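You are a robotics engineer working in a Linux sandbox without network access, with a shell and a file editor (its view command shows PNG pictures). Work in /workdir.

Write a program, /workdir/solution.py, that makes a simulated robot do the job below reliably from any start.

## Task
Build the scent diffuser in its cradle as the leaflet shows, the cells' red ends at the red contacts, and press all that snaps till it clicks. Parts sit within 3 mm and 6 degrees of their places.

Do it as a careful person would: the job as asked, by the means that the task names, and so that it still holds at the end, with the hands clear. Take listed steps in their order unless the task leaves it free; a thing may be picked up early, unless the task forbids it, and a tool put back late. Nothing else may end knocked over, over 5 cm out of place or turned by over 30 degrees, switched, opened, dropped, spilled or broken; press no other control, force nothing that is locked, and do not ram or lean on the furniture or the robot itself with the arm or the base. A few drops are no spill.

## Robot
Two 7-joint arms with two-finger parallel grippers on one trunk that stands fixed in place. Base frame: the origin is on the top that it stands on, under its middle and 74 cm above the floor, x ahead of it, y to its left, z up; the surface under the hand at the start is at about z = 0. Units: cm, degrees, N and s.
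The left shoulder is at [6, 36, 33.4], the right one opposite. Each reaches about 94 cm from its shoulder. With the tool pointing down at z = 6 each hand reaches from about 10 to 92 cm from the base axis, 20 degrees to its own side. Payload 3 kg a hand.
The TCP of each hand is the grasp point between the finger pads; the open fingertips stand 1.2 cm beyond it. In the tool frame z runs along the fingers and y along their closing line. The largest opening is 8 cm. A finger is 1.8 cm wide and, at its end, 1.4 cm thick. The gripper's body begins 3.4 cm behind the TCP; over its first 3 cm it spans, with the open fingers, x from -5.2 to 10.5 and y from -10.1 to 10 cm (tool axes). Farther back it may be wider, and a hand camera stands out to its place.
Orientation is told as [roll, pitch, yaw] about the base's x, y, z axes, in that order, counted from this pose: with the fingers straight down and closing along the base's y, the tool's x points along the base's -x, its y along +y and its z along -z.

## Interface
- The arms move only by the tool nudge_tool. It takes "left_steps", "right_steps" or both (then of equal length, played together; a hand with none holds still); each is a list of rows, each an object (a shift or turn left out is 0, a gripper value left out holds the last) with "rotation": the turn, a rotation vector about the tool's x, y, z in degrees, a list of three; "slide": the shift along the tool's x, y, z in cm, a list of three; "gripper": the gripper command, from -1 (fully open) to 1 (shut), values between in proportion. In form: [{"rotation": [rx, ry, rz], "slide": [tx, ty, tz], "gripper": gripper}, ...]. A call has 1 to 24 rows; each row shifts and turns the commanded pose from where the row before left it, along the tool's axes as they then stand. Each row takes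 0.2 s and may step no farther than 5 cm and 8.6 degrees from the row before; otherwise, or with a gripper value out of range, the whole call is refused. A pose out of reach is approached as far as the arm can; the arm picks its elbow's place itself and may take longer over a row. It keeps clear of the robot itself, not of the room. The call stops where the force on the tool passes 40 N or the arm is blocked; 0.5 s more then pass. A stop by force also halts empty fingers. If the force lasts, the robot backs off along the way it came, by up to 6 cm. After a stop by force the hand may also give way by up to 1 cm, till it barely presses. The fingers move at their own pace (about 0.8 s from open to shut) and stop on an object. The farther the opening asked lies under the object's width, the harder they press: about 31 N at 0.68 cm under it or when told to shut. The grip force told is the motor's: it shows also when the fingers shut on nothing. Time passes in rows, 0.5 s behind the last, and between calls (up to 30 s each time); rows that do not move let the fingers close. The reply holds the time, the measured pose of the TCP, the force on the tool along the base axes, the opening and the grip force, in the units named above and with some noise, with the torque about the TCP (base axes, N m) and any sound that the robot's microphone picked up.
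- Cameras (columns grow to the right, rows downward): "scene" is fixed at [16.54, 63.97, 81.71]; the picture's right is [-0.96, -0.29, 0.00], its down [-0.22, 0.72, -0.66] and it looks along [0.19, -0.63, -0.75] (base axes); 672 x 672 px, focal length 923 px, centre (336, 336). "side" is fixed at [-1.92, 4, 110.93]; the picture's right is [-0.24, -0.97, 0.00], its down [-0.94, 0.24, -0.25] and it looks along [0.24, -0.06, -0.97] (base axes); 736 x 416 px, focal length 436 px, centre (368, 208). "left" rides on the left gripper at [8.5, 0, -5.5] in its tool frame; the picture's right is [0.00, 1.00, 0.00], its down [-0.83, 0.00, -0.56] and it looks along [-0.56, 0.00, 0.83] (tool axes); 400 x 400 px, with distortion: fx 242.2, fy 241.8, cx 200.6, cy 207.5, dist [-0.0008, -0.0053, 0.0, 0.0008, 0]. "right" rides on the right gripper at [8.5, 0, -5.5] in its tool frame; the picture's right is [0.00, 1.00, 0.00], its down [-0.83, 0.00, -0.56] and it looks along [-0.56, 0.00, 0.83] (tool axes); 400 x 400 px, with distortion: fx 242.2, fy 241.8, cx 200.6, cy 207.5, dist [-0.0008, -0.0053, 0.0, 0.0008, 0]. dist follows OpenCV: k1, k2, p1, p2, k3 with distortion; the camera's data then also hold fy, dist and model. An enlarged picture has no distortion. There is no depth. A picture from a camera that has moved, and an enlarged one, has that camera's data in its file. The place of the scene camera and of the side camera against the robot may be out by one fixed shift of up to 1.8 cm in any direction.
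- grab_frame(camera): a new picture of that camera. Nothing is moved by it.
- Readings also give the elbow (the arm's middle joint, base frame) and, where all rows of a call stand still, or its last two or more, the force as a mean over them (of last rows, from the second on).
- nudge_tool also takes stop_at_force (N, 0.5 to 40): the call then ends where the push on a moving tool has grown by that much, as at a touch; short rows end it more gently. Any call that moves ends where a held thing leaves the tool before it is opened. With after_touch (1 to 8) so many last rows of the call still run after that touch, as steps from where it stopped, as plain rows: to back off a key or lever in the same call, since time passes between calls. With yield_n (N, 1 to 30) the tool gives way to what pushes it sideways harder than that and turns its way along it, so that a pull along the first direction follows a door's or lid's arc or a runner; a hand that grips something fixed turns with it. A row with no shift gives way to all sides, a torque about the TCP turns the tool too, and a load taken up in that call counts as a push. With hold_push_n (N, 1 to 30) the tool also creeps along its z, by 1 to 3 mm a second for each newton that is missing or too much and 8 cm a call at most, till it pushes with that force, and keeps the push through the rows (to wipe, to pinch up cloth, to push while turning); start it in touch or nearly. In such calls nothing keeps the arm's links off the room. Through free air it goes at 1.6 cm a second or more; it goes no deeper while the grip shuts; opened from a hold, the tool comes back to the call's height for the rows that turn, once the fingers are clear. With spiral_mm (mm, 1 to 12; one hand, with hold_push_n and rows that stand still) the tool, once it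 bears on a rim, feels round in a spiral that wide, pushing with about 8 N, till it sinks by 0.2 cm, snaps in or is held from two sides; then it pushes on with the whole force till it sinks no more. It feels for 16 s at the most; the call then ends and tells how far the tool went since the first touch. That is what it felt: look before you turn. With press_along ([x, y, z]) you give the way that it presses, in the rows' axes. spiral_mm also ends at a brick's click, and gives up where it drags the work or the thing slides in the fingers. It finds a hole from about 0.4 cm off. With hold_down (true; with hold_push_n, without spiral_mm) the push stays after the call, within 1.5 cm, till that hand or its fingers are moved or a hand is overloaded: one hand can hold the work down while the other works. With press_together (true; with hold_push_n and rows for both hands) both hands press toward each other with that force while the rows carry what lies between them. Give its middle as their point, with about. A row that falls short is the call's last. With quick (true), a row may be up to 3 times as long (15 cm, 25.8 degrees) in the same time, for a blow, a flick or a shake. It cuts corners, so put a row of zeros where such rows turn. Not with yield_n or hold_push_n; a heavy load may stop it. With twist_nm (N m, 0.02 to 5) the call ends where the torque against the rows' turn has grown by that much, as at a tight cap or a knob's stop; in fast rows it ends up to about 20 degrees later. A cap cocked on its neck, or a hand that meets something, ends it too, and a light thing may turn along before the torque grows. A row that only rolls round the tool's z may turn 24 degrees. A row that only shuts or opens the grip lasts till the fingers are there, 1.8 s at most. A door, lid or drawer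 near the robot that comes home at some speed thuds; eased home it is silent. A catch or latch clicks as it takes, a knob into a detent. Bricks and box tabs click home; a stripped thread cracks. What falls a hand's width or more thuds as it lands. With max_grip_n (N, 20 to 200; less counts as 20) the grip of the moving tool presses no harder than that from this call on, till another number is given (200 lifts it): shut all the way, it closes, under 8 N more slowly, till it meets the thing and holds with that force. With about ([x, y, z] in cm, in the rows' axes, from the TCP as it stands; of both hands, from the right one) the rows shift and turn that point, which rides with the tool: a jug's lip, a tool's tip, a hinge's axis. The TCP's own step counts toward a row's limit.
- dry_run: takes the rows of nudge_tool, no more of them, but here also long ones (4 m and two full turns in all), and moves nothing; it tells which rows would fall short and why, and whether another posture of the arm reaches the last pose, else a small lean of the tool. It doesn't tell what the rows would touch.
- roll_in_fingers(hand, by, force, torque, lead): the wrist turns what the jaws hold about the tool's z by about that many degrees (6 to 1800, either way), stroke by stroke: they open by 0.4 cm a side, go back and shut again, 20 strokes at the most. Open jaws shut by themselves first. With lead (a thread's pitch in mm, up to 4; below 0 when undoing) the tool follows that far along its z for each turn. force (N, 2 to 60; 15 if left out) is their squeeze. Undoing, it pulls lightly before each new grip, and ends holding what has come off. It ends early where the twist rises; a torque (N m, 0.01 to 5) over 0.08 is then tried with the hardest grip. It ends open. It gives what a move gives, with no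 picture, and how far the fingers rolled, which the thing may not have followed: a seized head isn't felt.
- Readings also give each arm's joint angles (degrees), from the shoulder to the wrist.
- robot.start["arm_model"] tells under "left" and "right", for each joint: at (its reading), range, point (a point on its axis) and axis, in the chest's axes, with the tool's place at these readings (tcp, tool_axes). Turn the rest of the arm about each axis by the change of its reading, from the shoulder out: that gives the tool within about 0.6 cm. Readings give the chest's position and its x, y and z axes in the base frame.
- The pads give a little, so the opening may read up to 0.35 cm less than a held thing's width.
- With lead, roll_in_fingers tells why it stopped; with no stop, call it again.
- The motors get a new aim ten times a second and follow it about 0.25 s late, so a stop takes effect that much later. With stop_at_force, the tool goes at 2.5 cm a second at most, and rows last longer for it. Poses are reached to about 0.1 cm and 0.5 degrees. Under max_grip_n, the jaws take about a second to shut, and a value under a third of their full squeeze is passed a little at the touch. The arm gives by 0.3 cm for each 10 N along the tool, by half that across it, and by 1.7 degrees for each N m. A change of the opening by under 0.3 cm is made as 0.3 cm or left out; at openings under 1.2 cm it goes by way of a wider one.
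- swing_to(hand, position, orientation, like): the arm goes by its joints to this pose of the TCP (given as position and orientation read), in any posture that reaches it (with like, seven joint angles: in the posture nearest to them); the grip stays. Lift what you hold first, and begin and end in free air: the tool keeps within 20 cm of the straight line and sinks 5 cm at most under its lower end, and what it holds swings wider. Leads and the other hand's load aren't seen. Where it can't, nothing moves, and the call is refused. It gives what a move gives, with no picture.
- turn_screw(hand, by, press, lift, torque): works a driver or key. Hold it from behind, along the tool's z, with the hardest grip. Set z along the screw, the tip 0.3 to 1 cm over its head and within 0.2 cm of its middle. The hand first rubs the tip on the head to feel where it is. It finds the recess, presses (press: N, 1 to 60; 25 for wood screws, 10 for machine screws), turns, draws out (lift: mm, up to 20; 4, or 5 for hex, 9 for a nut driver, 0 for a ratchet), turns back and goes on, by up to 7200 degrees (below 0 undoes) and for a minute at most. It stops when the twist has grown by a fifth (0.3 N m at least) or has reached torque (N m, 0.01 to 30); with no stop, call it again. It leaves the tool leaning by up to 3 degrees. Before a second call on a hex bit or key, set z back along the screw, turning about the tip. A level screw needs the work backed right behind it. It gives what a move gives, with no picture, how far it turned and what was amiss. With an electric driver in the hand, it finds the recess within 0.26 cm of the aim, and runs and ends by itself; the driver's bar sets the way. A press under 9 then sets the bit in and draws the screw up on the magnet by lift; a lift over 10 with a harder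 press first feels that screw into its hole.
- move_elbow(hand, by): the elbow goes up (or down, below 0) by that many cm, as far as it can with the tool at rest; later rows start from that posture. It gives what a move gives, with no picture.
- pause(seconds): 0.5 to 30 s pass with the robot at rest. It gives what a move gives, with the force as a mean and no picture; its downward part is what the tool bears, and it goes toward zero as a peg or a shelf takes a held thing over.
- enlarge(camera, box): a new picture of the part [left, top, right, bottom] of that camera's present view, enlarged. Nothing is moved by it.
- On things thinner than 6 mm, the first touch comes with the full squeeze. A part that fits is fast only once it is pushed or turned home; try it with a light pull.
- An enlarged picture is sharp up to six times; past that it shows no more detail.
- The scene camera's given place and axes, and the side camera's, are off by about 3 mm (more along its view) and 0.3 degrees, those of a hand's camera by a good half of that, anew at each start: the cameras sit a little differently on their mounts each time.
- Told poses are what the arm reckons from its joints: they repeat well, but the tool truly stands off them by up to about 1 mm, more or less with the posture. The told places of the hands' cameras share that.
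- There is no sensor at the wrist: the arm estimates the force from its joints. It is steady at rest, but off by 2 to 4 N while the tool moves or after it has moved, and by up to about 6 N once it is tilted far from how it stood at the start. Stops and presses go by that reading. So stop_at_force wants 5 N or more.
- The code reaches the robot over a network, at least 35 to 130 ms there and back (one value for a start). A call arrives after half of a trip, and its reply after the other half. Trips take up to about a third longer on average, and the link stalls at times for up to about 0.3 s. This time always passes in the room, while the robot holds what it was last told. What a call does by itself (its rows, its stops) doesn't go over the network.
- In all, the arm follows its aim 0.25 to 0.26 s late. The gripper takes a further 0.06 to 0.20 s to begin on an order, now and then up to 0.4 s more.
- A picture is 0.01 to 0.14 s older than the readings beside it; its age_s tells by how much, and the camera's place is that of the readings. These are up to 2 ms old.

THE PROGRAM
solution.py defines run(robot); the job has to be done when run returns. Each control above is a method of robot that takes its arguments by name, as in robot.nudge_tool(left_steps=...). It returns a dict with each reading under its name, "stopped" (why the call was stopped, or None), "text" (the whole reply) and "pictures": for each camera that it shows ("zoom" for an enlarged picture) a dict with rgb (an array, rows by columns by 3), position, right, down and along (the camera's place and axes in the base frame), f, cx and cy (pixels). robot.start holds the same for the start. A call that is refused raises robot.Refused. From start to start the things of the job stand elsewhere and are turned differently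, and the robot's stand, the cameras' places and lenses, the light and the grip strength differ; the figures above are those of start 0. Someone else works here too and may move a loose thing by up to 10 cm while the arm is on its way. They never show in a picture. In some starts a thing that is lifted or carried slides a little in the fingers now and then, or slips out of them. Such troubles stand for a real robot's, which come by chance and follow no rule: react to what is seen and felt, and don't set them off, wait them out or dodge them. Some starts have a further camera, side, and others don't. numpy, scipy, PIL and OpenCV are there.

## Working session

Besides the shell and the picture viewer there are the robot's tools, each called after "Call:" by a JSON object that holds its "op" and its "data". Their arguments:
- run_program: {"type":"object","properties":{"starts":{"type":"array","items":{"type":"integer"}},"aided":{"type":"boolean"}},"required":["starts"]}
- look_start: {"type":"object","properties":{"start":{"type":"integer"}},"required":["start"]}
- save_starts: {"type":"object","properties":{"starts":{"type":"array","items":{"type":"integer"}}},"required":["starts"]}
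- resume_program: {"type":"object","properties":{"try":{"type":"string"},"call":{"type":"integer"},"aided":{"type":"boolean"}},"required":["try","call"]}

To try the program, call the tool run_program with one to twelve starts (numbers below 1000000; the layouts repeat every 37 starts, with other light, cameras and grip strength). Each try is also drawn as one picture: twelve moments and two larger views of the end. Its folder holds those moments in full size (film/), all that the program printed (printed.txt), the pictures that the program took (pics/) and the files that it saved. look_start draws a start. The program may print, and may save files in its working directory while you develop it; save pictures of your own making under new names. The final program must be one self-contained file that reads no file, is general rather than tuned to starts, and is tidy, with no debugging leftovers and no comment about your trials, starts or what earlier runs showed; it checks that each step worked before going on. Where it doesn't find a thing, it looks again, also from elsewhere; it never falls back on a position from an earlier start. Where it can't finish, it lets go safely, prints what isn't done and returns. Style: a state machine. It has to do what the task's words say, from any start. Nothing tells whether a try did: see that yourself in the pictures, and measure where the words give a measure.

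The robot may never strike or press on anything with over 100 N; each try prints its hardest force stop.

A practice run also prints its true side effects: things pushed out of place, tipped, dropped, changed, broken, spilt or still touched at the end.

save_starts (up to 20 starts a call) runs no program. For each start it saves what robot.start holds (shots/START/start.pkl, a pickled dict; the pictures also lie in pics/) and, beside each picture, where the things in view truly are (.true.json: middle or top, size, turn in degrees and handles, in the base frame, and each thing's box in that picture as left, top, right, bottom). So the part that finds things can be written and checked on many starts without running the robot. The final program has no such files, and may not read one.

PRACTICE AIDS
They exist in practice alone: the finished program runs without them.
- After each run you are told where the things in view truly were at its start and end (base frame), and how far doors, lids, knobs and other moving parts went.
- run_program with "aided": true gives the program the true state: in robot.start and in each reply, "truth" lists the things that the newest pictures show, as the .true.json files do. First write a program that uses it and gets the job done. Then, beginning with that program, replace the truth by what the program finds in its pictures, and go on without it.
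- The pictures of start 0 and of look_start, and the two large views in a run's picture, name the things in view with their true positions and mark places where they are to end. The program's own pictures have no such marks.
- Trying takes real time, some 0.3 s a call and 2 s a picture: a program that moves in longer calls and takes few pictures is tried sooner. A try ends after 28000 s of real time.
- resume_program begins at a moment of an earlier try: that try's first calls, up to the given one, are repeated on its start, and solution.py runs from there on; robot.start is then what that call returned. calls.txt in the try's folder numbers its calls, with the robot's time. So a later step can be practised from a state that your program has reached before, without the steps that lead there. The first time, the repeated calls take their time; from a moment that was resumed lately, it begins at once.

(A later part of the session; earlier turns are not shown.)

```bash
cd /workdir && cat src/g_bench.py src/h_planning.py
```

```text
# ----------------------------------------------------------------------------
# Where everything is, and how much room the hand has
# ----------------------------------------------------------------------------

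LEAFLET_SLOPE = 2.14
LARGEST_PATCH = 100   # of the table that one part hides from all views
ROOM_DOUBT = 0.5   # the room is known less exactly than the things, so it counts as this much nearer
TRUNK = Group((Shape().post(5.2, (0, 7)).box((-8, 7), both(2.8), (7, 10.7)), np.eye(4)),
              (Shape().lathe([(2, 0), (5, 36)]), frame((0, 0, 10), turn((0, -12, 0))))).skin[::2]
PEDESTAL = Shape().lathe([(8.3, 0), (8.3, 13), (6.6, 17), (6.6, 30)]).skin[::4]   # the room round an arm's foot


def run_sums(values, inside):
    """Along each row, the sum of the values since the row last was not inside."""
    total = np.cumsum(values, axis=1)
    return total - np.maximum.accumulate(np.where(inside, 0, total), axis=1)


class Room:
    """The table, and as points whatever stands on or behind it besides the known things."""

    def __init__(self, finder, things, hands):
        self.finder = finder
        self.masks = [self.open_table(picture, bits, things) for picture, bits in zip(finder.pictures, finder.bits)]
        self.grid = self.table_grid()
        self.bare = self.seen_through(self.grid, 0)
        patches = ndimage.label(~np.pad(self.bare, 1))[0][1:-1, 1:-1]
        self.open = self.bare | (np.bincount(patches.ravel())[patches] * self.grid.cell ** 2 < LARGEST_PATCH)
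        cells = self.grid.all_places()
        under_robot = np.any([np.linalg.norm(cells[..., :2] - hand.shoulder[:2], axis=2) < 24
                              for hand in hands], axis=0)
        under_robot |= np.linalg.norm(cells[..., :2], axis=2) < 15
        heights = self.heights(ndimage.binary_opening(~self.bare & ~under_robot, np.ones((2, 2))))
        heights[:, -1] = 60
        lowest = ndimage.minimum_filter(heights, 3)
        layers = [cells[::2][((heights >= z) & (lowest <= z))[::2]] + z * UP for z in range(1, 61)]
        self.points = np.vstack([TRUNK, *(PEDESTAL + hand.shoulder * (1, 1, 0) for hand in hands), *layers])
        del self.finder, self.masks

    @staticmethod
    def open_table(picture, bits, things):
        mask = ((bits & BITS["table"]) > 0).astype(np.uint8)
        for thing in things:
            pixels, depth = picture.project(thing.points())
            if depth.min() > 5:
                cv2.fillConvexPoly(mask, outline(pixels), 1, shift=4)
                cv2.polylines(mask, [outline(pixels)], True, 1, int(1.4 * picture.f / depth.mean()) + 1, shift=4)
        return mask

    def seen_through(self, grid, z):
        return np.any([grid.lay(mask, picture, z) for picture, mask in zip(self.finder.pictures, self.masks)], axis=0)

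    def table_grid(self):
        """A grid over the table top whose rows run away from the robot."""
        wide = Grid(flat(-60, -160), (200, 320), 0.5)
        labels, _ = ndimage.label(ndimage.binary_opening(self.seen_through(wide, 0), iterations=3))
        table = wide.places(*np.nonzero(labels == np.bincount(labels[labels > 0]).argmax()))
        middle, size, angle = cv2.minAreaRect(table[:, :2].astype(np.float32))
        size = np.array(size[::-1] if round(angle / 90) % 2 else size) - 3
        return Grid(flat(*middle, 0, wrapped(angle, 90)) @ flat(*(-size / 2)), size, 0.5)

    def heights(self, solid):
        """A leaflet leans back from its foot, a carton rises straight; neither is where the table shows through."""
        behind = run_sums(solid, solid) * self.grid.cell
        brown = np.sum([self.grid.lay(bits & BITS["orange"], picture, 0) > 0
                        for picture, bits in zip(self.finder.pictures, self.finder.bits)], axis=0) > 0
        brown |= ndimage.maximum_filter(ndimage.binary_opening(brown & solid, np.ones((6, 4))), (9, 17))
        carton = run_sums(brown & (behind < 2), solid) > 1
        limit = ndimage.maximum_filter(np.where(carton, np.inf, LEAFLET_SLOPE * behind), (3, 1))
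        heights = np.zeros(solid.shape)
        for z in range(29):
            solid = solid & (limit > z) & ~self.seen_through(self.grid, z)
            heights += solid
        return heights


def gap_between(boxes, pose, points):
    """The least distance, up to 3 cm, of the points from the boxes that ride with the pose; below 0 inside one."""
    local = carry(inverse(pose), points)
    local = local[((local > boxes[:, 0].min(0) - 3) & (local < boxes[:, 1].max(0) + 3)).all(1)]
    outside = np.maximum(boxes[:, 0] - local[:, None], local[:, None] - boxes[:, 1])
    distance = np.linalg.norm(np.maximum(outside, 0), axis=2) + np.minimum(outside.max(2), 0)
    return float(distance.min(initial=3.0))


def lowest_corners(boxes, pose):
    return pose[2, 3] + (boxes * pose[2, :3]).min(1).sum(1)


class Bench:
    """The loose parts, the fixtures, and the work with what is built so far."""

    def __init__(self):
        self.room, self.work, self.loose, self.fixtures = None, None, [], []
        self.built = [Thing(CRADLE, flat(z=-CRADLE_FLOOR))]
        self.first_room = None
        self.missed = []          # things that a close look did not find at their places
        self.sleeve_trials = []   # for each end of the sleeve that was tried, how high the cap rested on it

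    def note(self, found, room):
        """Takes in what a survey has found."""
        self.first_room, self.room, self.sleeve_trials = self.first_room or room, room, []
        self.loose = [thing for thing in found if thing.kind not in (CRADLE, RACK)]
        self.fixtures = [thing for thing in found if thing.kind is RACK] or self.fixtures
        for thing in found:
            if thing.kind is CRADLE:
                self.work = flat(*thing.pose[:2, 3], CRADLE_FLOOR, wrapped(heading(thing.pose[:3, 0]) + 90, 180) - 90)

    def sleeve_needs_trial(self):
        trials = self.sleeve_trials
        settled = len(trials) > 1 or any(height > CATCH_HEIGHT / 2 for height in trials)
        return not settled and any(thing.upright() for thing in self.all_of(SLEEVE))

    def note_trial(self, height):
        """The sleeve stands on its head if the cap sank past the catch's place, or deeper than at the other end."""
        if height < (self.sleeve_trials or [CATCH_HEIGHT / 2])[0]:
            sleeve = self.all_of(SLEEVE)[0]
            sleeve.pose = sleeve.pose @ END_OVER_END
        self.sleeve_trials.append(height)

    def all_of(self, kind):
        return [thing for thing in self.loose if thing.kind is kind]

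    def seat(self, step):
        return (self.all_of(SLEEVE)[0].pose if step is TRIAL else self.work) @ flat(*step.seat)

    def after(self, steps):
        """The bench as it will be when these steps are done."""
        later = copy(self)
        later.built = self.built + [Thing(step.kind, flat(*step.seat)) for step in steps]
        later.loose = [thing for thing in self.loose if all(thing.kind is not step.kind for step in steps)]
        return later

    def without(self, thing):
        bench = copy(self)
        bench.loose = [other for other in self.loose if other is not thing]
        return bench

    def assembly(self):
        return Group(*(thing.body() for thing in self.built))

    def placed(self):
        return [Thing(thing.kind, self.work @ thing.pose) for thing in self.built]

    def surroundings(self, places, but=None, doubt=ROOM_DOUBT):
        """What is near these places, for telling gaps: the room's points and those of the things."""
        things = [thing.points() for thing in self.placed() + self.fixtures + self.loose if thing is not but]
        low, high = np.min(places, axis=0)[:2] - 28, np.max(places, axis=0)[:2] + 28
        return Surroundings(*(points[((points[:, :2] > low) & (points[:, :2] < high)).all(1)]
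                              for points in (self.room.points, np.vstack(things))), doubt, places[0])


@dataclass
class Surroundings:
    room: np.ndarray
    things: np.ndarray
    doubt: float
    place: np.ndarray

    @cached_property
    def nearest(self):
        """A few points for a quick first test."""
        points = self.things[np.linalg.norm(self.things - self.place, axis=1) < 6]
        return points[::len(points) // 300 + 1]

    @cached_property
    def tall(self):
        return self.things[self.things[:, 2] > 4.5][::3]

    def hide(self, place, eye):
        """Whether one of the things stands in the line of sight."""
        away, ray = self.things - place, unit(eye - place)
        return bool((np.linalg.norm(np.cross(away, ray), axis=1)[away @ ray > 0.5] < 0.5).any())

    def gap(self, boxes, pose):
        low = lowest_corners(boxes, pose).min() - 3
        room, things = (points[points[:, 2] > low] for points in (self.room, self.things))
        return min(gap_between(boxes, pose, room) - self.doubt, gap_between(boxes, pose, things),
                   gap_between(WRIST_SWEEP, pose, self.tall) - self.doubt)

# ----------------------------------------------------------------------------
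# Choosing grips, places and ways
# ----------------------------------------------------------------------------

FINGER_PLAY = 0.7       # how much wider than a part the fingers open round it
STAGING_COST = 5.0      # of putting a part down on the way and taking it anew
LEANING_COST = 1.5      # of seating a part with the tool not upright
BLIND_COST = 2.5        # of a pickup from whose approach another thing hides the part
FAIR_COST = 12.0        # of a pickup that can be counted on
LEAST_GAP = 0.1         # that the hand keeps from other things
BRUSHING_GAP = -0.25    # where it may touch them
CARRYING_HEIGHT = 4.2   # of whatever is lowest on the hand
WAISTS = [(0, 99), (38, 99), (38, 62), (38, 54), (38, 46), (36, 38)]   # distances from the shoulder on a way
FRONTS = (-99, 26, 34)                                                 # and how far ahead of the trunk it keeps


@dataclass
class Nudge:
    """How far the tool may stand off a grip, since the closing fingers draw the part into it."""
    aside: float = 0
    skew: float = 0
    play: float = FINGER_PLAY
    lift: float = 0

    def cost(self):
        return abs(self.aside) / 2 + abs(self.skew) / 15 + 3 * (FINGER_PLAY - self.play) + 10 * self.lift

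    def suits(self, thing):
        """A skew does nothing for a round part, and a cell that is taken above its middle slips out."""
        return not ((self.skew and thing.upright() and not thing.kind.period) or (self.lift and thing.kind is CELL))

    def opening(self, width):
        cosine, sine = polar(1.0, abs(self.skew))
        return (width + 1.5 * FINGER_WIDTH * sine) / cosine + 2 * abs(self.aside) + self.play

    def applied(self, tools):
        turned = flat(yaw=self.skew) @ tools
        turned[..., 3] = tools[..., 3]
        return raised(turned @ flat(y=self.aside), self.lift)


PLAIN = [Nudge()]
NARROW = PLAIN + [Nudge(play=0.4)]
NUDGES = NARROW + [Nudge(aside, skew) for aside in range(-3, 4) for skew in range(-24, 25, 8) if aside or skew]
SHALLOW = PLAIN + [Nudge(nudge.aside, nudge.skew, nudge.play, 0.3) for nudge in NUDGES]


@dataclass
class Pickup:
    cost: float
    hand: Hand
    thing: Thing
    twin: np.ndarray
    grip: Grip
    nudge: Nudge

    def origin(self):
        return self.thing.pose @ self.twin

    def tool(self):
        return self.nudge.applied(self.origin() @ self.grip.pose)

    def opening(self):
        return self.nudge.opening(self.grip.width)


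@dataclass
class Destination:
    cost: float = np.inf
    pose: np.ndarray = None   # on the table, or for a seat the twin of it
    seat: bool = False


def effort(hand, tools, lift=5.0):
    """The cost of working at these tool poses and above them."""
    strain = np.maximum(hand.strain(tools), hand.strain(raised(tools, lift)))
    level, down = np.abs(tools[..., 2, 1]) < 0.45, -tools[..., 2, 2]
    cost = strain ** 2 / 2 + 4 * strain ** 16 + 4 * (1 - down) + hand.reluctance(tools)
    return np.where((strain < 1) & level & (down > 0.55), cost, np.inf)


def clears_table(boxes, tool):
    corners = lowest_corners(boxes, tool)
    return corners[FINGERS].min() > -0.05 and corners[PALM].min() > 0.25 and corners[CAMERA] > 0.7


@cache
def landing(kind, grip, on_side):
    """The pose in which a part held so is let go to stand or lie; tilted, if a small part can't be got there else."""
    boxes, steepest = hand_boxes(grip.width), kind.tumbles * (20 if on_side else 30)
    for tilt in sorted(range(-steepest, steepest + 1, 5), key=abs):
        pose = frame(axes=turn((0, tilt, 0))) @ kind.rests[on_side]
        pose = raised(pose, -carry(pose, kind.shape.skin)[:, 2].min()) if tilt else pose
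        fall = max(0, 0.1 - lowest_corners(boxes, pose @ grip.pose)[FINGERS].min())
        tool = raised(pose, fall) @ grip.pose
        if fall < 0.45 and tool[2, 2] < -0.55 and clears_table(boxes, tool):
            return raised(pose, fall)
    return None


def tightness(near, tool, opening, least):
    """The cost of having little room at this tool pose."""
    boxes = hand_boxes(min(opening, WIDE_OPEN))
    if not clears_table(boxes, tool) or gap_between(boxes[FINGERS], tool, near.nearest) < least:
        return np.inf
    gap = near.gap(boxes, tool) - least
    return np.inf if gap < 0 else 0.1 * max(0, 2 - gap) ** 2 + 5 * max(0, 1 - gap / 0.4) ** 2


def cheapest(options, default=None):
    possible = (option for option in options if option and np.isfinite(option.cost))
    return min(possible, key=lambda option: option.cost, default=default)


class Planner:
    """Plans one step of the leaflet for the bench; for a thing that is taken early, only its move to a free place."""

    def __init__(self, bench, hands, step, early=None):
        self.bench, self.step, self.kind, self.early = bench, step, step.kind, early
        self.all_holds = list(itertools.product(hands, self.kind.grips))
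        self.twins = self.kind.twins
        if self.kind is SLEEVE and not bench.sleeve_trials:
            self.twins = np.vstack([self.twins, END_OVER_END @ self.twins])
        self.seatings = {}
        self.perched = next((thing for thing in bench.all_of(self.kind) if thing.perched), None)

    def pickups(self, thing, usable, nudges=PLAIN, doubt=ROOM_DOUBT, least=LEAST_GAP):
        """For each of the usable hands and grips the best way to take the thing."""
        near, own = self.bench.surroundings([thing.pose[:3, 3]], thing, doubt), thing.points()
        top, least = np.r_[thing.pose[:2, 3], own[:, 2].max()], BRUSHING_GAP if thing.perched else least
        nudges = [nudge for nudge in nudges if nudge.suits(thing)]
        if thing.perched or props_under(thing, self.bench.fixtures):   # it can't be dragged there
            nudges = [nudge for nudge in nudges if not nudge.aside and abs(nudge.skew) < 10]
        for hand, grip in usable:
            fitting = [nudge for nudge in nudges if nudge.opening(grip.width) < WIDE_OPEN]
            tools = np.array([nudge.applied(thing.pose @ self.twins @ grip.pose) for nudge in fitting])
            costs, best = effort(hand, tools) + [[nudge.cost()] for nudge in fitting], None
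            for n, k in zip(*np.unravel_index(np.argsort(costs, axis=None), costs.shape)):
                if costs[n, k] >= (best.cost if best else np.inf):
                    break
                cost = costs[n, k] + tightness(near, tools[n, k], fitting[n].opening(grip.width), least)
                if np.isfinite(cost) and fitting[n].aside:
                    cost += tightness(near, tools[n, k], grip.width, least) / 2
                if np.isfinite(cost) and gap_between(hand_boxes(grip.width)[PALM], tools[n, k], own) > 0.3:
                    cost += BLIND_COST * near.hide(top, (raised(tools[n, k], 3) @ CAMERA_MOUNT)[:3, 3])
                    best = cheapest([best, Pickup(cost, hand, thing, self.twins[k], grip, fitting[n])])
            if best:
                yield best

    def can_take(self, thing):
        return any(pickup.cost < FAIR_COST for nudges in (PLAIN, NUDGES, SHALLOW)
                   for pickup in self.pickups(thing, self.all_holds, nudges))

    def seating(self, hand, grip):
        """The best twin of the seat for a part that is held so."""
        if (hand, grip) not in self.seatings:
            seat = raised(self.bench.seat(self.step), self.step.let_go)
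            tools, near = seat @ self.kind.twins @ grip.pose, self.bench.surroundings([seat[:3, 3]], self.perched)
            costs, best = effort(hand, tools, self.step.depth + 4) + (0 if grip.final else np.inf), np.inf
            costs += (angle_between(grip.pose[:3, 2], -UP) > 1) * LEANING_COST
            opening = grip.width + FINGER_PLAY
            for k in np.argsort(costs):
                costs[k] += tightness(near, tools[k], opening, BRUSHING_GAP) / 2 if costs[k] < best else np.inf
                best = min(best, costs[k])
            self.seatings[hand, grip] = Destination(best, self.kind.twins[costs.argmin()], True)
        return self.seatings[hand, grip]

    def onward(self, pose):
        """The hands and grips that get a part on from lying like this, each with what it costs after the pickup."""
        if pose[2, 2] > 0.9:
            costs = {(hand, grip): self.seating(hand, grip).cost for hand, grip in self.all_holds}
            return {way: cost for way, cost in costs.items() if cost < min(costs.values()) + 3}
        return {(hand, grip): STAGING_COST + 2 for hand, grip in self.all_holds
                if all(landing(self.kind, grip, on_side) is not None for on_side in (False, True))}

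    def free_poses(self, rest):
        """Poses on the table with room round the part, and that room."""
        room = self.bench.room
        free = np.pad(room.bare[1:-1, 1:-1], 1)
        for thing in self.bench.placed() + self.bench.fixtures + self.bench.loose:
            free[room.grid.cells_under(thing.points())] = False
        space = ndimage.distance_transform_edt(free) * room.grid.cell
        rows, columns = np.nonzero(space[::7, ::7] > 3)
        places = np.array([flat(*place) for place in room.grid.places(7 * rows, 7 * columns)])
        poses = (places[:, None] @ np.array([flat(yaw=yaw) @ rest for yaw in range(0, 360, 20)])).reshape(-1, 4, 4)
        foot = self.kind.shape.skin[::len(self.kind.shape.skin) // 40 + 1]
        margin = room.grid.values_at(space, foot @ poses[:, :3, :3].transpose(0, 2, 1) + poses[:, None, :3, 3]).min(1)
        return poses[margin > 2], margin[margin > 2]

    @cached_property
    def spots(self):
        """For standing and for lying: free poses on the table, with a first guess of the cost of going on from each."""
        found = []
        for rest in self.kind.rests[:2]:
            poses, margin = self.free_poses(rest)
            guess = np.full(len(poses), np.inf)
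            twins = self.kind.twins[::1 if self.kind.period else 3] if rest[2, 2] > 0.9 else [np.eye(4)]
            for ((hand, grip), cost), twin in itertools.product(self.onward(rest).items(), twins):
                guess = np.minimum(guess, effort(hand, poses @ (twin @ grip.pose)) + cost)
            found.append((poses, guess + 3 / margin))
        return found

    def staging(self, hand, grip, origin):
        """The best place to put the part down so that it can be taken anew."""
        ways_down = [(poses, guess, poses @ inverse(rest) @ landing(self.kind, grip, lies(rest)))
                     for rest, (poses, guess) in zip(self.kind.rests, self.spots)
                     if landing(self.kind, grip, lies(rest)) is not None]
        best = Destination()
        if not ways_down:
            return best
        resting, guess, poses = (np.concatenate(column) for column in zip(*ways_down))
        costs = guess + effort(hand, poses @ grip.pose) + 0.015 * np.linalg.norm(poses[:, :3, 3] - origin, axis=1)
        for _ in range(200):
            k = costs.argmin()
            if STAGING_COST + costs[k] >= best.cost:
                break
            near = self.bench.surroundings([poses[k, :3, 3]])
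            cost = STAGING_COST + costs[k] + tightness(near, poses[k] @ grip.pose, grip.width + 2, least=0.4)
            if cost < best.cost:
                onward = self.onward(resting[k])
                again = [pickup.cost + onward[pickup.hand, pickup.grip]
                         for pickup in self.pickups(Thing(self.kind, resting[k]), onward)]
                cost += max(0, min(again, default=np.inf) - guess[k])
                best = cheapest([best, Destination(cost, poses[k])], best)
            unlike = np.abs(poses - poses[k]).max((1, 2))
            costs += np.where(unlike < 0.7, np.inf, 0.1 * np.isinf(cost) * (unlike < 6))
        return best

    def destination(self, hand, grip, origin, ceiling=np.inf):
        seating = Destination() if self.early else self.seating(hand, grip)
        if min(seating.cost, ceiling) < STAGING_COST + 1:
            return seating
        return cheapest([seating, self.staging(hand, grip, origin)], seating)

    def best_of(self, options, at_work):
        """The pickup that costs least with all that has to follow it."""
        best, least = None, np.inf
        for pickup in sorted(options, key=lambda way: way.cost + min(self.seating(way.hand, way.grip).cost, 6)):
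            cost = pickup.cost + 0.3 * (pickup.hand is not at_work)
            if cost < least:
                cost += self.destination(pickup.hand, pickup.grip, pickup.thing.pose[:3, 3], least - cost).cost
            if cost < least:
                best, least = pickup, cost
        return best

    def best_pickup(self, at_work):
        """Bolder nudges are tried as long as no pickup is good enough; the last resorts may brush what is near."""
        first, options = self.early or self.perched, []
        things = [first] if first else self.bench.all_of(self.kind)
        for good_enough, *daring in [(4, PLAIN), (12, NUDGES), (20, SHALLOW), (np.inf, NUDGES, -0.9),
                                     (np.inf, NUDGES + SHALLOW, -0.5, BRUSHING_GAP)]:
            options += [pickup for thing in things for pickup in self.pickups(thing, self.all_holds, *daring)]
            best = self.best_of(options, at_work)
            if best and best.cost < good_enough:
                break
        return best


def ways(bench, hand, goal, boxes, floor):
    """Clear ways to the goal, the lowest first. Each is a list of legs: up, in, round the shoulder, out and down."""
    a, b = hand.round_shoulder(hand.pose), hand.round_shoulder(goal)
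    near = bench.surroundings([(max(FRONTS), goal[1, 3], 0)] + [pose[:3, 3] for pose in [hand.pose, *hand.arc(a, b)]])
    short = apart(hand.pose, goal)[0] < 3
    hanging = max(pose[2, 3] - lowest_corners(boxes, pose).min() for pose in (hand.pose, goal))
    floor = min(a[2], b[2]) if short else floor + hanging
    options = {}
    for front, waist in itertools.product(FRONTS, WAISTS):
        hubs = [hand.round_shoulder(flat(x=max(0, front - pose[0, 3])) @ pose) for pose in (hand.pose, goal)]
        detour = 0
        for hub, pose in zip(hubs, (hand.pose, goal)):
            hub[0] = np.clip(hub[0], *waist)
            detour += apart(hand.pose_at(*hub), pose)[0]
        for height in max(floor, min(a[2], b[2])) + np.arange(0, 40, 2.5):
            tops = np.array([a, *hubs, b])
            tops[:, 2] = np.maximum(tops[:, 2], height)
            options[round(height + 0.15 * detour, 3)] = [a, *tops, b]
    margin = min(1.5, near.gap(boxes, hand.pose), max(near.gap(boxes, goal), -1.4)) - 0.1

    def clear(pose):
        over_an_end = min(np.linalg.norm((pose - end)[:2, 3]) for end in (hand.pose, goal)) < 3
        return near.gap(boxes, pose) > (margin if over_an_end else max(margin, 0))

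    for cost in sorted(options):
        legs = [hand.arc(start, end) for start, end in itertools.pairwise(options[cost])
                if np.abs(end - start).max() > 0.01]
        poses = [hand.pose] + sum(legs, [])
        if hand.strain(np.array(poses[1:] or poses)).max() > max(1.02, hand.strain(hand.pose)):
            continue
        if all(map(clear, poses_between(poses, 2.0, 10.0))):
            yield legs
```

```bash
cd /workdir && cat src/i_machine.py
```

```text
# ----------------------------------------------------------------------------
# The job as a state machine
# ----------------------------------------------------------------------------

PARKING = (38, 65, 44)   # distance and outward bearing from the shoulder, height
ALOFT = (35, -10, 70)    # the same for an idle arm, while the other works within ELBOW_ROOM of its shoulder
ELBOW_ROOM = 32.0
SURVEYS = [              # rounds of views: distance from the shoulder, height, lean and outward bearings
    (38, 48, 16, (-50, -15, 20, 55)),
    (46, 38, 4, (-65, -35, -5, 25, 55)),
]
PATIENCE = 60            # for one step; a plan uses up 1 of it and a mishap 4
GOOD_FIT = 0.33          # the share of a shape's edges that has to show
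LOWEST_WRIST = 14.0      # below this the forearm comes near the table
WRIGGLES = [np.array([x, y, z, *tilt, 0]) for x, y in itertools.product((-2.5, 0, 2.5), repeat=2) for z in (0.4, 2.5)
            for tilt in [(0, 0), (6, 0), (-6, 0), (0, 6), (0, -6)]]
CRADLE_GUESSES = [(0, 0), (0.7, 0), (-0.7, 0), (0, 0.7), (0, -0.7), (1.4, 0), (-1.4, 0)]   # its edges look alike
LONG_PARTS = (CHASSIS, COVER)


class Mishap(Exception):
    """Something did not go as expected."""


class NoWay(Mishap):
    """The arm can't work at this tool pose; nothing has changed on the table."""

    def __init__(self, pose, reason="no way to the place"):
        super().__init__(reason)
        self.pose = pose


def expect(fact, otherwise):
    if not fact:
        raise Mishap(otherwise)


class Builder:
    """Each state is a method that does its part, checks it and returns the next state."""

    def __init__(self, robot):
        self.hands = [Hand(robot, side) for side in ("left", "right")]
        self.hand = None          # the hand at work
        self.bench = Bench()
        self.todo = list(LEAFLET)
        self.silent = []          # parts that sit in their seats, but were not heard to click
        self.step = LEAFLET[0]    # the next of the leaflet, or the trial of the sleeve
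        self.patience = PATIENCE
        self.presses = 0
        self.pickup = None
        self.held = None          # the pose of the part in the tool frame
        self.destination = None
        self.seat = None          # where the last look showed the seat
        self.lost = None          # the part as it last left the fingers
        self.early = None         # a part that is moved before its turn
        self.astray = None        # a part that a close look did not find at its place

    def planner(self):
        return Planner(self.bench, self.hands, self.step, self.early)

    def forget_shunned(self):
        for hand in self.hands:
            hand.shunned.clear()

    # Moving about

    @staticmethod
    def parking(hand, place=PARKING):
        distance, bearing, height = place
        return hand.pose_at(distance, bearing * hand.outward, height)

    def idle_hand(self):
        return next(hand for hand in self.hands if hand is not self.hand)

    def put_to_work(self, hand):
        if self.hand and (self.hand is not hand or hand.is_wound_up()):
            self.park()
        self.hand = hand

    def park(self):
        """Takes the hand at work out of the way, with its arm in an easy posture."""
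        hand, place = self.hand, self.parking(self.hand)
        while not self.take_a_way([place]) and hand.pose[2, 3] < FREE_AIR:
            self.work_up_to(hand.pose[2, 3] + 5)
        for arm in (hand, self.idle_hand()):
            arm.unwind(self.parking(arm))
        expect(apart(hand.pose, place)[0] < 3, "the arm finds no way back")

    def boxes(self):
        boxes = hand_boxes(self.hand.opening)
        if self.held is None:
            return boxes
        load = carry(self.held, self.step.kind.shape.skin)
        return np.array([*boxes, (load.min(0), load.max(0))])

    def floor(self):
        """The least height of a way. A cornered arm has to climb first, and a part held by its end may swing down."""
        if self.hand.is_cornered():
            return 18.0
        if self.held is None:
            return 8.5
        middle = carry(self.hand.pose @ self.held, self.step.kind.shape.skin).mean(0)
        return CARRYING_HEIGHT + 4 * max(0, np.linalg.norm((middle - self.hand.pose[:3, 3])[:2]) - 2)

    def clear_above(self, pose, margin):
        """The lowest pose, from this one up, that has the margin round the hand; else the one with most room."""
        near, poses = self.bench.surroundings([pose[:3, 3]]), [raised(pose, height) for height in range(12)]
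        return max(poses, key=lambda pose: min(near.gap(self.boxes(), pose), margin))

    def take_a_way(self, goals, then=()):
        """Goes to the first of the goals that has a clear way, and from which the arm could go on through then."""
        hand, idle = self.hand, self.idle_hand()
        if any(idle.round_shoulder(pose)[0] < ELBOW_ROOM for pose in then):
            idle.unwind(self.parking(idle, ALOFT))
        hand.move_elbow(30)
        for goal in goals:
            for legs in itertools.islice(ways(self.bench, hand, goal, self.boxes(), self.floor()), 0, 30, 5):
                if hand.can_follow([hand.pose, *sum(legs, []), *then]):
                    for leg in legs:
                        went = hand.follow(leg, 4.0 if self.held is None else 3.0)
                        expect(went or self.held is None or self.holding(), "the part is gone from the fingers")
                        expect(went, "the hand was stopped on its way")
                    if (apart(hand.pose, goal) < (1.0, 4.0)).all():
                        return True
                    break
        return False

    def travel(self, goals, work):
        """Goes to one of the goals, to work from there at the pose; a barred way may be open from the parking place."""
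        for last_try in (False, True):
            parked = apart(self.hand.pose, self.parking(self.hand))[0] < 3
            if self.take_a_way(goals, work):
                return
            if apart(self.hand.pose, self.parking(self.hand))[0] > 3:
                self.park()
            if parked or last_try:
                raise NoWay(work[-1])

    def work_up_to(self, height):
        """Gains height by short steps toward free air, each clear and one that a cramped arm can make."""
        hand, boxes = self.hand, self.boxes()
        for attempt in range(16):
            if hand.pose[2, 3] > height - 0.5:
                return
            start, near = hand.pose, self.bench.surroundings([hand.pose[:3, 3]])
            free = hand.pose_at(48, hand.round_shoulder(start)[1], 45)[:3, 3]
            margin = min(0.5, near.gap(boxes, start)) - 0.05
            steps = sorted((shifted(start, step) for step in WRIGGLES),
                           key=lambda pose: np.linalg.norm(pose[:3, 3] - free) + 10 * hand.strain(pose))
            clear = (pose for pose in steps if near.gap(boxes, pose) > margin and hand.can_follow([pose]))
            hand.follow([next(clear, start)], 1.0, stop_at_force=10)
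            if apart(hand.pose, start)[0] < 0.5:
                hand.move_elbow(8 * (-1) ** attempt)
        raise Mishap("the arm is stuck")

    def lift(self, by, pace=1.5):
        height = self.hand.pose[2, 3] + by
        self.hand.reach(raised(self.hand.pose, by), pace, within=0.3)
        self.work_up_to(height)

    def let_go(self, opening):
        self.hand.open_to(opening)
        if self.held is not None:
            self.lost, self.held = Thing(self.step.kind, self.hand.pose @ self.held), None
        self.lift(4.0)
        self.hand.open_to(WIDE_OPEN)

    def way_in(self, height):
        """The pose this high over the grip: straight above it, or back along the fingers where that eases the arm."""
        tool, boxes = self.pickup.tool(), hand_boxes(self.pickup.opening())
        near, slant = self.bench.surroundings([tool[:3, 3]], self.pickup.thing), tool[:3, 2] / tool[2, 2]
        eases = self.hand.strain(raised(tool, 5)) > max(0.7, self.hand.strain(shifted(tool, 5 * slant)) + 0.04)
        margin = min(0.5, near.gap(boxes, tool)) - 0.05
        clear = eases and all(near.gap(boxes, shifted(tool, back * slant)) > margin for back in range(1, 7))
        return shifted(tool, height * (slant if clear else UP))

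    def tool_over_seat(self, height):
        return raised(self.seat @ inverse(self.held), height)

    def above_seat(self):
        """How far the held part still has to go."""
        return (self.hand.pose @ self.held)[2, 3] - self.seat[2, 3]

    # Looking

    def held_shapes(self):
        """The shapes that the held part may have."""
        if self.step.kind is FILTER:
            return [squashed_filter_shape(self.hand.opening, bulge) for bulge in (1.0, 1.04, 1.08, 1.12, 1.16)]
        return [self.step.kind.shape]

    def blockers(self, tool):
        """What hides things from the camera of the hand at work, at this tool pose."""
        load = [] if self.held is None else [(self.held_shapes()[-1], tool @ self.held)]
        return [(hand_shape(self.hand.opening), tool), *load]

    def holding(self):
        if self.held is None or self.hand.dropped:
            return False
        return self.hand.opening > (self.step.kind.squashed or self.pickup.grip.width) - 0.6

    def look_at_held(self):
        """Finds the part in the fingers, also where it has slid or spun; tells whether it shows."""
        expect(self.holding(), "the part is gone from the fingers")
        hand, shapes, pose = self.hand, self.held_shapes(), self.hand.pose @ self.held
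        pictures = hand.photograph(carry(pose, shapes[-1].skin), 1.0)
        spin = 1.5 if self.step.kind.period else 0.01
        firm = spread((0.1, 0.06, 0.04), (0.5, 0.7, spin), hand.pose[:3, :3])
        loose = spread((0.4, 0.06, 0.4), (0.7, 8, spin), hand.pose[:3, :3])
        fit = best_fit((best_fit(fit_shape(shape, raised(pose, -sag), cov, pictures, [hand.body()]) for shape in shapes)
                        for sag, cov in [(0, firm), (0, loose), (0.8, loose), (1.6, loose)]), lead=0.05)
        if self.step.kind.period == 72:
            spun = (fit_shape(shapes[0], fit.pose @ flat(yaw=by), spread([0.05] * 3, (0.3, 0.3, 2)), pictures,
                              [hand.body()]) for by in range(-33, 36, 6))
            fit = best_fit([fit, *spun], lead=0.03)
        if fit.support > GOOD_FIT:
            self.held = inverse(hand.pose) @ fit.pose
        return fit.support > GOOD_FIT

    def holds_well(self):
        return self.look_at_held() and (apart(self.held @ self.pickup.grip.pose, np.eye(4)) < (0.6, 10)).all()

    def look_at(self, thing):
        """Finds a loose thing exactly."""
        hand, bench = self.hand, self.bench
        blockers = self.blockers(hand.pose) + [other.body() for other in bench.placed() + bench.loose
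                                               if other is not thing]
        props = props_under(thing, bench.fixtures)
        pictures = hand.photograph(np.vstack([other.points() for other in [thing, *props]]), 1.2)
        fitter = fit_propped if props else fit_resting
        fit = best_fit((fitter(thing.kind, thing.pose, doubt, pictures, blockers) for doubt in (0.25, 0.7)), lead=0.05)
        if thing.kind.tumbles:
            fit = whichever_way_up(thing.kind, fit, pictures, blockers)
        for prop in props:
            prop.pose = fit_resting(prop.kind, prop.pose, 0.2, pictures, [*blockers, (thing.kind.shape, fit.pose)]).pose
        if fit.support < GOOD_FIT:
            self.astray = thing
            hand.shunned.append(raised(self.pickup.tool(), 1))
            raise Mishap(f"the {thing.kind.name} is not where it was")
        forward = -UP if lies(fit.pose) else thing.pose[:3, 0]
        thing.pose = min(fit.pose @ thing.kind.twins, key=lambda pose: angle_between(pose[:3, 0], forward))

    def look_at_work(self, doubt):
        """Finds the work round the seat, and from it the seat."""
        hand, bench, assembly = self.hand, self.bench, self.bench.assembly()
        size = np.abs(self.step.kind.shape.skin).max() + 3.5
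        points = assembly.skin[np.linalg.norm(assembly.skin - self.step.seat, axis=1) < size]
        pictures = hand.photograph(carry(bench.work, points), 0.2 + 2 * doubt, 3 if size > 10 else 2)
        cov, blockers = spread((doubt, doubt, 0.06), (0.12, 0.12, 3 * doubt)), self.blockers(hand.pose)
        guesses = [bench.work @ flat(*shift) for shift in CRADLE_GUESSES] if self.step.kind is CHASSIS else [bench.work]
        fit = best_fit((fit_shape(assembly, guess, cov, pictures, blockers) for guess in guesses), lead=0.03)
        if fit.support < GOOD_FIT:
            raise NoWay(self.tool_over_seat(0), "the work doesn't show")
        bench.work = flat(*fit.pose[:2, 3], CRADLE_FLOOR, heading(fit.pose[:3, 0]))
        self.seat = frame(carry(fit.pose, self.step.seat), bench.work[:3, :3]) @ self.destination.pose

    def look_at_seat(self):
        """The pose of the part that was let go over its seat."""
        hand, kind = self.hand, self.step.kind
        pictures = hand.photograph(carry(self.seat, kind.shape.skin), 0.9)
        blockers = [hand.body(), (self.bench.assembly(), self.bench.work)]
        guesses = seat_guesses(self.seat, kind)
        fit = best_fit((fit_shape(kind.shape, *guess, pictures, blockers) for guess in guesses), lead=0.08)
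        expect(fit.support > GOOD_FIT, "the part is not on its seat")
        return fit.pose

    def look_round(self, place):
        """Pictures of the place from the three sides that are easiest to reach."""
        views = [(hand, yaw, frame(place + 9 * UP, tool_axes(yaw, lean)))
                 for hand in self.hands for yaw in range(0, 360, 60) for lean in (0, 22)]
        views.sort(key=lambda view: effort(view[0], view[2]) + (view[0] is not self.pickup.hand))
        pictures = {}
        for hand, yaw, view in views[:10]:
            if yaw not in pictures and len(pictures) < 3:
                self.put_to_work(hand)
                view = self.clear_above(view, 1.5)
                with suppress(NoWay):
                    self.travel([view], [view])
                    pictures[yaw] = hand.quarters()
        return sum(pictures.values(), [])

    def looks_beside(self, over):
        """A long part hides its seat: poses to the side of it, those first that show the work well and lie near."""
        def cost(tool):
            view = Picture(self.hand.lens, tool @ self.hand.mount, None)
            points = visible_edges(self.bench.assembly(), self.bench.work, view.eye, self.blockers(tool))[0]
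            shown = view.shows(view.project(points)[0], 10).sum()
            return 100 / (1 + shown) + apart(tool, over)[0] / 15 + self.hand.strain(tool)

        beside = [over @ flat(0, side * by, -1) for side in SIDES for by in (7.5, 10, 13)]
        return sorted((self.clear_above(pose, 1.0) for pose in beside), key=cost)

    # The states: finding and fetching a part
< truncated lines 296-345 >
...self.bench, [step.kind for step in self.todo]
        if self.patience > PATIENCE / 2 and not any(thing.perched for thing in bench.loose):
            for thing in bench.loose:
                before = kinds.index(thing.kind)
                if before and apart(thing.pose, bench.work)[0] < 25:
                    step = self.todo[before]
                    now, later = (Planner(bench.after(self.todo[:done]), self.hands, step) for done in (0, before))
                    if not later.can_take(thing) and now.can_take(thing):
                        return step, thing
        return None

    def in_the_way(self, due):
        """A later step and its part, if that leaves no way to take the part that is due; else none."""
        bench, kinds = self.bench, [step.kind for step in self.todo]
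        if not any(map(Planner(bench, self.hands, due).can_take, bench.all_of(due.kind))):
            for thing, other in itertools.product(bench.all_of(due.kind), bench.loose):
                if other is not thing and np.linalg.norm(other.middle() - thing.middle()) < 15:
                    step = self.todo[kinds.index(other.kind)]
                    if (Planner(bench.without(other), self.hands, due).can_take(thing)
                            and Planner(bench, self.hands, step).can_take(other)):
                        return step, other
        return None

    def plan(self):
        if not self.todo:
            return self.finish
        bench, kind = self.bench, self.todo[0].kind
        self.patience -= 1
        expect(self.patience >= 0, "this step has taken too many tries")
        due = TRIAL if kind is SLEEVE and bench.sleeve_needs_trial() else self.todo[0]
        self.step, self.early = self.soon_shut_in() or self.in_the_way(due) or (due, None)
        expect(bench.all_of(self.step.kind), f"the {self.step.kind.name} doesn't show")
        pickup = self.planner().best_pickup(self.hand)
        if pickup is None:
            self.forget_shunned()
            raise Mishap("no way to take the part")
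        self.pickup = pickup
        return self.approach

    def approach(self):
        """Hovers over the part and finds it exactly."""
        self.put_to_work(self.pickup.hand)
        thing, planned = self.pickup.thing, self.pickup.tool()
        hover = self.way_in(thing.points()[:, 2].max() + FINGERTIP + 3 - planned[2, 3])
        self.travel([self.clear_above(hover, 0.8)], [planned])
        if self.hand.wrist_height(planned) < LOWEST_WRIST or (self.hand.is_cornered() and len(self.hand.shunned) < 4):
            self.park()
            raise NoWay(planned)
        if not thing.perched:
            self.look_at(thing)
        return self.grasp if (apart(planned, self.pickup.tool()) < (0.7, 8.0)).all() else self.plan

    def grasp(self):
        hand, pickup, kind = self.hand, self.pickup, self.step.kind
        thing, tool = pickup.thing, pickup.tool()
        above = self.way_in(thing.points()[:, 2].max() + 2.0 - lowest_corners(hand_boxes(0), tool).min())
        hand.open_to(pickup.opening())
        there = hand.reach(above, 0.5, 0.05, stop_at_force=12)
        if there:
            hand.follow([tool], 0.4, stop_at_force=8)
            there = apart(hand.pose, tool)[0] < 0.3 and hand.reach(tool, 1.0)
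        if not there:
            self.let_go(pickup.opening())
            raise NoWay(tool, "the fingers didn't get round the part")
        hand.open_to(0, max_grip_n=kind.grip_force)
        hand.rest(1.0 if kind.squashed else 0.5)
        hand.clicked = hand.dropped = False
        self.held = inverse(hand.pose) @ raised(tool, -pickup.nudge.lift) @ inverse(pickup.grip.pose)
        self.bench.loose = [other for other in self.bench.loose if other is not thing]
        if not (self.holding() and hand.opening < pickup.grip.width + 0.4):
            self.let_go(max(hand.opening, pickup.grip.width) + FINGER_PLAY)
            raise Mishap("the fingers didn't get the part")
        self.seat, self.presses = None, 0
        self.lift(2.0 + thing.perched * self.step.depth, 1.0)
        return self.carry

    def spare_place(self):
        staging = self.planner().staging(self.hand, self.pickup.grip, self.hand.pose[:3, 3])
        return cheapest([staging], Destination(0, self.pickup.origin()))

    def carry(self):
        """Takes the part over its seat; where this grip won't do for that, to a place on the table."""
        hand, step = self.hand, self.step
        self.destination = Destination()
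        if self.holds_well():
            self.destination = self.planner().destination(hand, self.pickup.grip, hand.pose[:3, 3])
        if not np.isfinite(self.destination.cost):
            self.destination = self.spare_place()
        if not self.destination.seat:
            return self.set_down
        self.seat = self.bench.seat(step) @ self.destination.pose
        over = self.tool_over_seat(step.depth + 2.0)
        goals = self.looks_beside(over) if step.kind in LONG_PARTS else [over]
        self.travel(goals, [over, self.tool_over_seat(step.let_go)])
        return self.try_on if step is TRIAL else self.align

    def set_down(self):
        """Stands the part on the table, to take it anew."""
        hand, kind, place, self.seat = self.hand, self.step.kind, self.destination.pose, None
        self.travel([raised(place @ inverse(self.held), 2.5)], [place @ inverse(self.held)])
        seen = self.look_at_held()
        if seen:
            there = hand.reach(raised(place @ inverse(self.held), 0.5), 0.4, 0.05, stop_at_force=10)
            expect(there, "the hand didn't get to the place")
        hand.follow([raised(place @ inverse(self.held), -0.15)], 0.15, stop_at_force=6)
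        self.bench.loose.append(Thing(kind, levelled(kind, place) if kind.tumbles else place))
        self.let_go(self.pickup.grip.width + 2)
        return self.plan if seen else self.survey

    # The states: putting it in

    def resting_height(self, aside):
        """How high over its seat the held cap stays under a light push, this far to the side of it."""
        hand = self.hand
        over, down = (self.tool_over_seat(height) @ flat(y=aside) for height in (self.step.depth + 0.3, -0.3))
        expect(hand.reach(over), "the hand didn't get over the sleeve")
        hand.follow([down], 0.05, stop_at_force=5)
        hand.push(4)
        height = self.above_seat()
        hand.rise(self.step.depth + 0.3 - height, 0.5)
        return height

    def try_on(self):
        """Feels whether the cap meets a catch in the sleeve's upper end; the rim serves as the gauge."""
        bench, sleeve = self.bench, self.bench.all_of(SLEEVE)[0]
        expect(self.holds_well(), "the part has slid in the fingers")
        self.look_at(sleeve)
        self.seat = frame(carry(sleeve.pose, TRIAL.seat), self.seat[:3, :3])
        rim = max(self.resting_height(side * 0.6) for side in SIDES)
        middle = min(self.resting_height(0) for _ in range(2))
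        rim_again = max(self.resting_height(side * 0.6) for side in SIDES)
        expect(abs(rim_again - rim) < 0.06, "the part has slid in the fingers")
        height = middle - (rim + rim_again) / 2 + PLUG_LENGTH
        expect(abs(height - CATCH_HEIGHT / 2) < 0.16, "the cap doesn't go into the sleeve")
        bench.note_trial(height)
        self.hand.rise(2.0)
        return self.put_back

    def put_back(self):
        self.destination = self.spare_place() if self.pickup.thing.perched else Destination(0, self.pickup.origin())
        return self.set_down()

    def align(self):
        hand, step = self.hand, self.step
        expect(self.holds_well(), "the part has slid in the fingers")
        self.look_at_work(0.25 if step.kind is CHASSIS else 0.12)
        if step.kind in LONG_PARTS:
            expect(hand.follow([self.tool_over_seat(self.above_seat())], 2.0), "the hand was stopped over the work")
        there = hand.reach(self.tool_over_seat(step.depth + 0.4), 0.4, stop_at_force=10)
        expect(there, "the hand didn't get over the seat")
        expect(self.holds_well(), "the part has slid in the fingers")
        if step.kind not in LONG_PARTS:
            self.look_at_work(0.05)
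        expect(hand.reach(self.tool_over_seat(step.depth + 0.25)), "the hand didn't get over the seat")
        return self.insert

    def lower_to_touch(self):
        """With a straight wrist the arm chatters on the stiff cover, so then the elbow goes aside for the push."""
        hand, home = self.hand, self.tool_over_seat(-0.15)
        hand.follow([home], 0.15, stop_at_force=8)
        if self.step.kind is COVER and hand.wrist_is_straight() and not hand.clicked:
            hand.rise(0.4, 0.2)
            hand.move_elbow(-3)
            hand.follow([home], 0.1, stop_at_force=8)

    def insert(self):
        """Lowers the part into its seat, feels for the way where it catches, and pushes it home."""
        hand, step = self.hand, self.step
        if step.kind is FILTER or step.let_go:
            hand.follow([self.tool_over_seat(step.let_go)], 0.15, stop_at_force=8)
        else:
            self.lower_to_touch()
            expect(hand.clicked or self.holding(), "the part is gone from the fingers")
            for force, options in [(8, {}), (12, {"spiral_mm": 2}), (18 if step.snaps else 12, {})]:
                if not hand.clicked and self.above_seat() > step.proud:
                    hand.push(force, **options)
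            expect(hand.clicked or self.above_seat() < step.proud, "the part doesn't go in")
            for force in step.pushes:
                if not hand.clicked:
                    hand.push(force)
        self.let_go(self.pickup.grip.width + FINGER_PLAY)
        return self.press if step.snaps and not hand.clicked else self.check

    def press(self):
        """Presses the part with the fingertips, harder and harder, till it clicks."""
        hand, step = self.hand, self.step
        top = step.kind.height if step.kind is not COVER else COVER_TOP
        axes = (self.seat @ self.pickup.grip.pose)[:3, :3]
        tip = np.array([np.clip(-10 * axes[2, 0], -1, 1), 0, FINGERTIP])   # leaning fingers bear on their lower edge
        touch = frame(self.seat[:3, 3] + (top + step.let_go / 2) * UP, axes) @ frame(-tip)
        self.presses += 1
        hand.open_to(step.straddle)
        expect(hand.reach(raised(touch, 2.0)), "the hand didn't get over the part")
        hand.follow([touch], 0.3, stop_at_force=8)
        for force in (10, 18, 24, 30) if step.snaps else (10,):
            if not hand.clicked:
                hand.push(force)
        self.let_go(step.straddle)
        return self.check

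    def look_for(self):
        """A part that has left the fingers and isn't on the table may lie on the work: looks there from three sides."""
        bench, lost, self.lost = self.bench, self.lost, None
        others = bench.placed() + bench.fixtures + [thing for thing in bench.loose if thing.kind is not lost.kind]
        poses = list(perches(lost, others))
        poses += [] if self.seat is None else [pose for pose, _ in seat_guesses(self.seat, lost.kind)]
        if not poses:
            return self.plan
        pictures = self.look_round(np.median(poses, axis=0)[:3, 3])
        expect(pictures, "no way to look at the work")
        fit = fit_perched(lost.kind, poses, pictures, others)
        if fit.support < GOOD_FIT:
            return self.plan
        self.lost = Thing(lost.kind, fit.pose, perched=True)
        bench.loose = [thing for thing in bench.loose if thing.kind is not lost.kind or thing.rating > SURE_RATING]
        if self.presses < 2 and self.step is not TRIAL and self.seat is not None and self.lost.is_near(self.seat):
            over = raised(self.seat @ self.pickup.grip.pose, self.step.depth + 4)
            self.put_to_work(self.pickup.hand)
            with suppress(NoWay):
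                self.travel([over], [over])
                return self.check
        bench.loose.append(self.lost)
        return self.plan

    def check(self):
        """A click tells that the part is home. Without one it is looked at, and pressed again or put in anew."""
        hand, step, bench = self.hand, self.step, self.bench
        if not hand.clicked:
            pose = self.look_at_seat()
            proud = (carry(pose, step.kind.shape.skin) - carry(self.seat, step.kind.shape.skin))[:, 2]
            seated = proud.mean() < 0.35 and proud.max() < 0.5 and angle_between(pose[:3, 2], UP) < 6
            if (step.snaps or not seated) and self.presses < 2:
                return self.press
            expect(seated, "the part doesn't sit right")
            self.silent += [step.kind.name] * step.snaps
        bench.built.append(Thing(step.kind, flat(*step.seat) @ self.destination.pose))
        self.todo.pop(0)
        self.patience, self.lost = PATIENCE, None
        self.forget_shunned()
        return self.plan

    # The states: mishaps and the end

    def after(self, mishap):
        """The state that deals with the mishap."""
        self.patience -= 1 if isinstance(mishap, NoWay) else 4
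        if self.patience < 0:
            return self.give_up
        if isinstance(mishap, NoWay):
            self.hand.shunned.append(mishap.pose)
            return self.plan if self.held is None else self.carry
        return self.survey if self.hand is None else self.recover

    def recover(self):
        hand = self.hand
        hand.rest()
        if self.holding():
            hand.follow([self.clear_above(hand.pose, 1.5)], 1.0)
            if self.step is not TRIAL:
                return self.carry
            self.put_back()
        else:
            self.let_go(hand.opening if self.held is None else max(hand.opening, self.pickup.grip.width) + FINGER_PLAY)
        return self.search if self.astray else self.survey

    def give_up(self):
        """Puts down what the hand holds: on a free place, else straight below."""
        with suppress(Exception):
            if self.holding():
                self.destination = self.spare_place()
                self.set_down()
        with suppress(Exception):
            if self.held is not None:
                self.hand.follow([raised(self.hand.pose, -(self.hand.pose @ self.held)[2, 3])], 0.3, stop_at_force=6)
                self.let_go(self.pickup.grip.width + FINGER_PLAY)
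        return self.finish

    def finish(self):
        with suppress(Exception):
            if self.hand:
                self.park()
        if self.silent:
            print("Pressed hard, but not heard to click: " + ", ".join(self.silent))
        left = ", ".join(step.kind.name for step in self.todo)
        print(f"Not done: {left}" if left else "The diffuser is built.")


def run(robot):
    builder = Builder(robot)
    state = builder.prepare
    while state:
        try:
            state = state()
        except Exception as mishap:
            print(f"{builder.step.kind.name}, {state.__name__}: {mishap}")
            state = builder.after(mishap)
```

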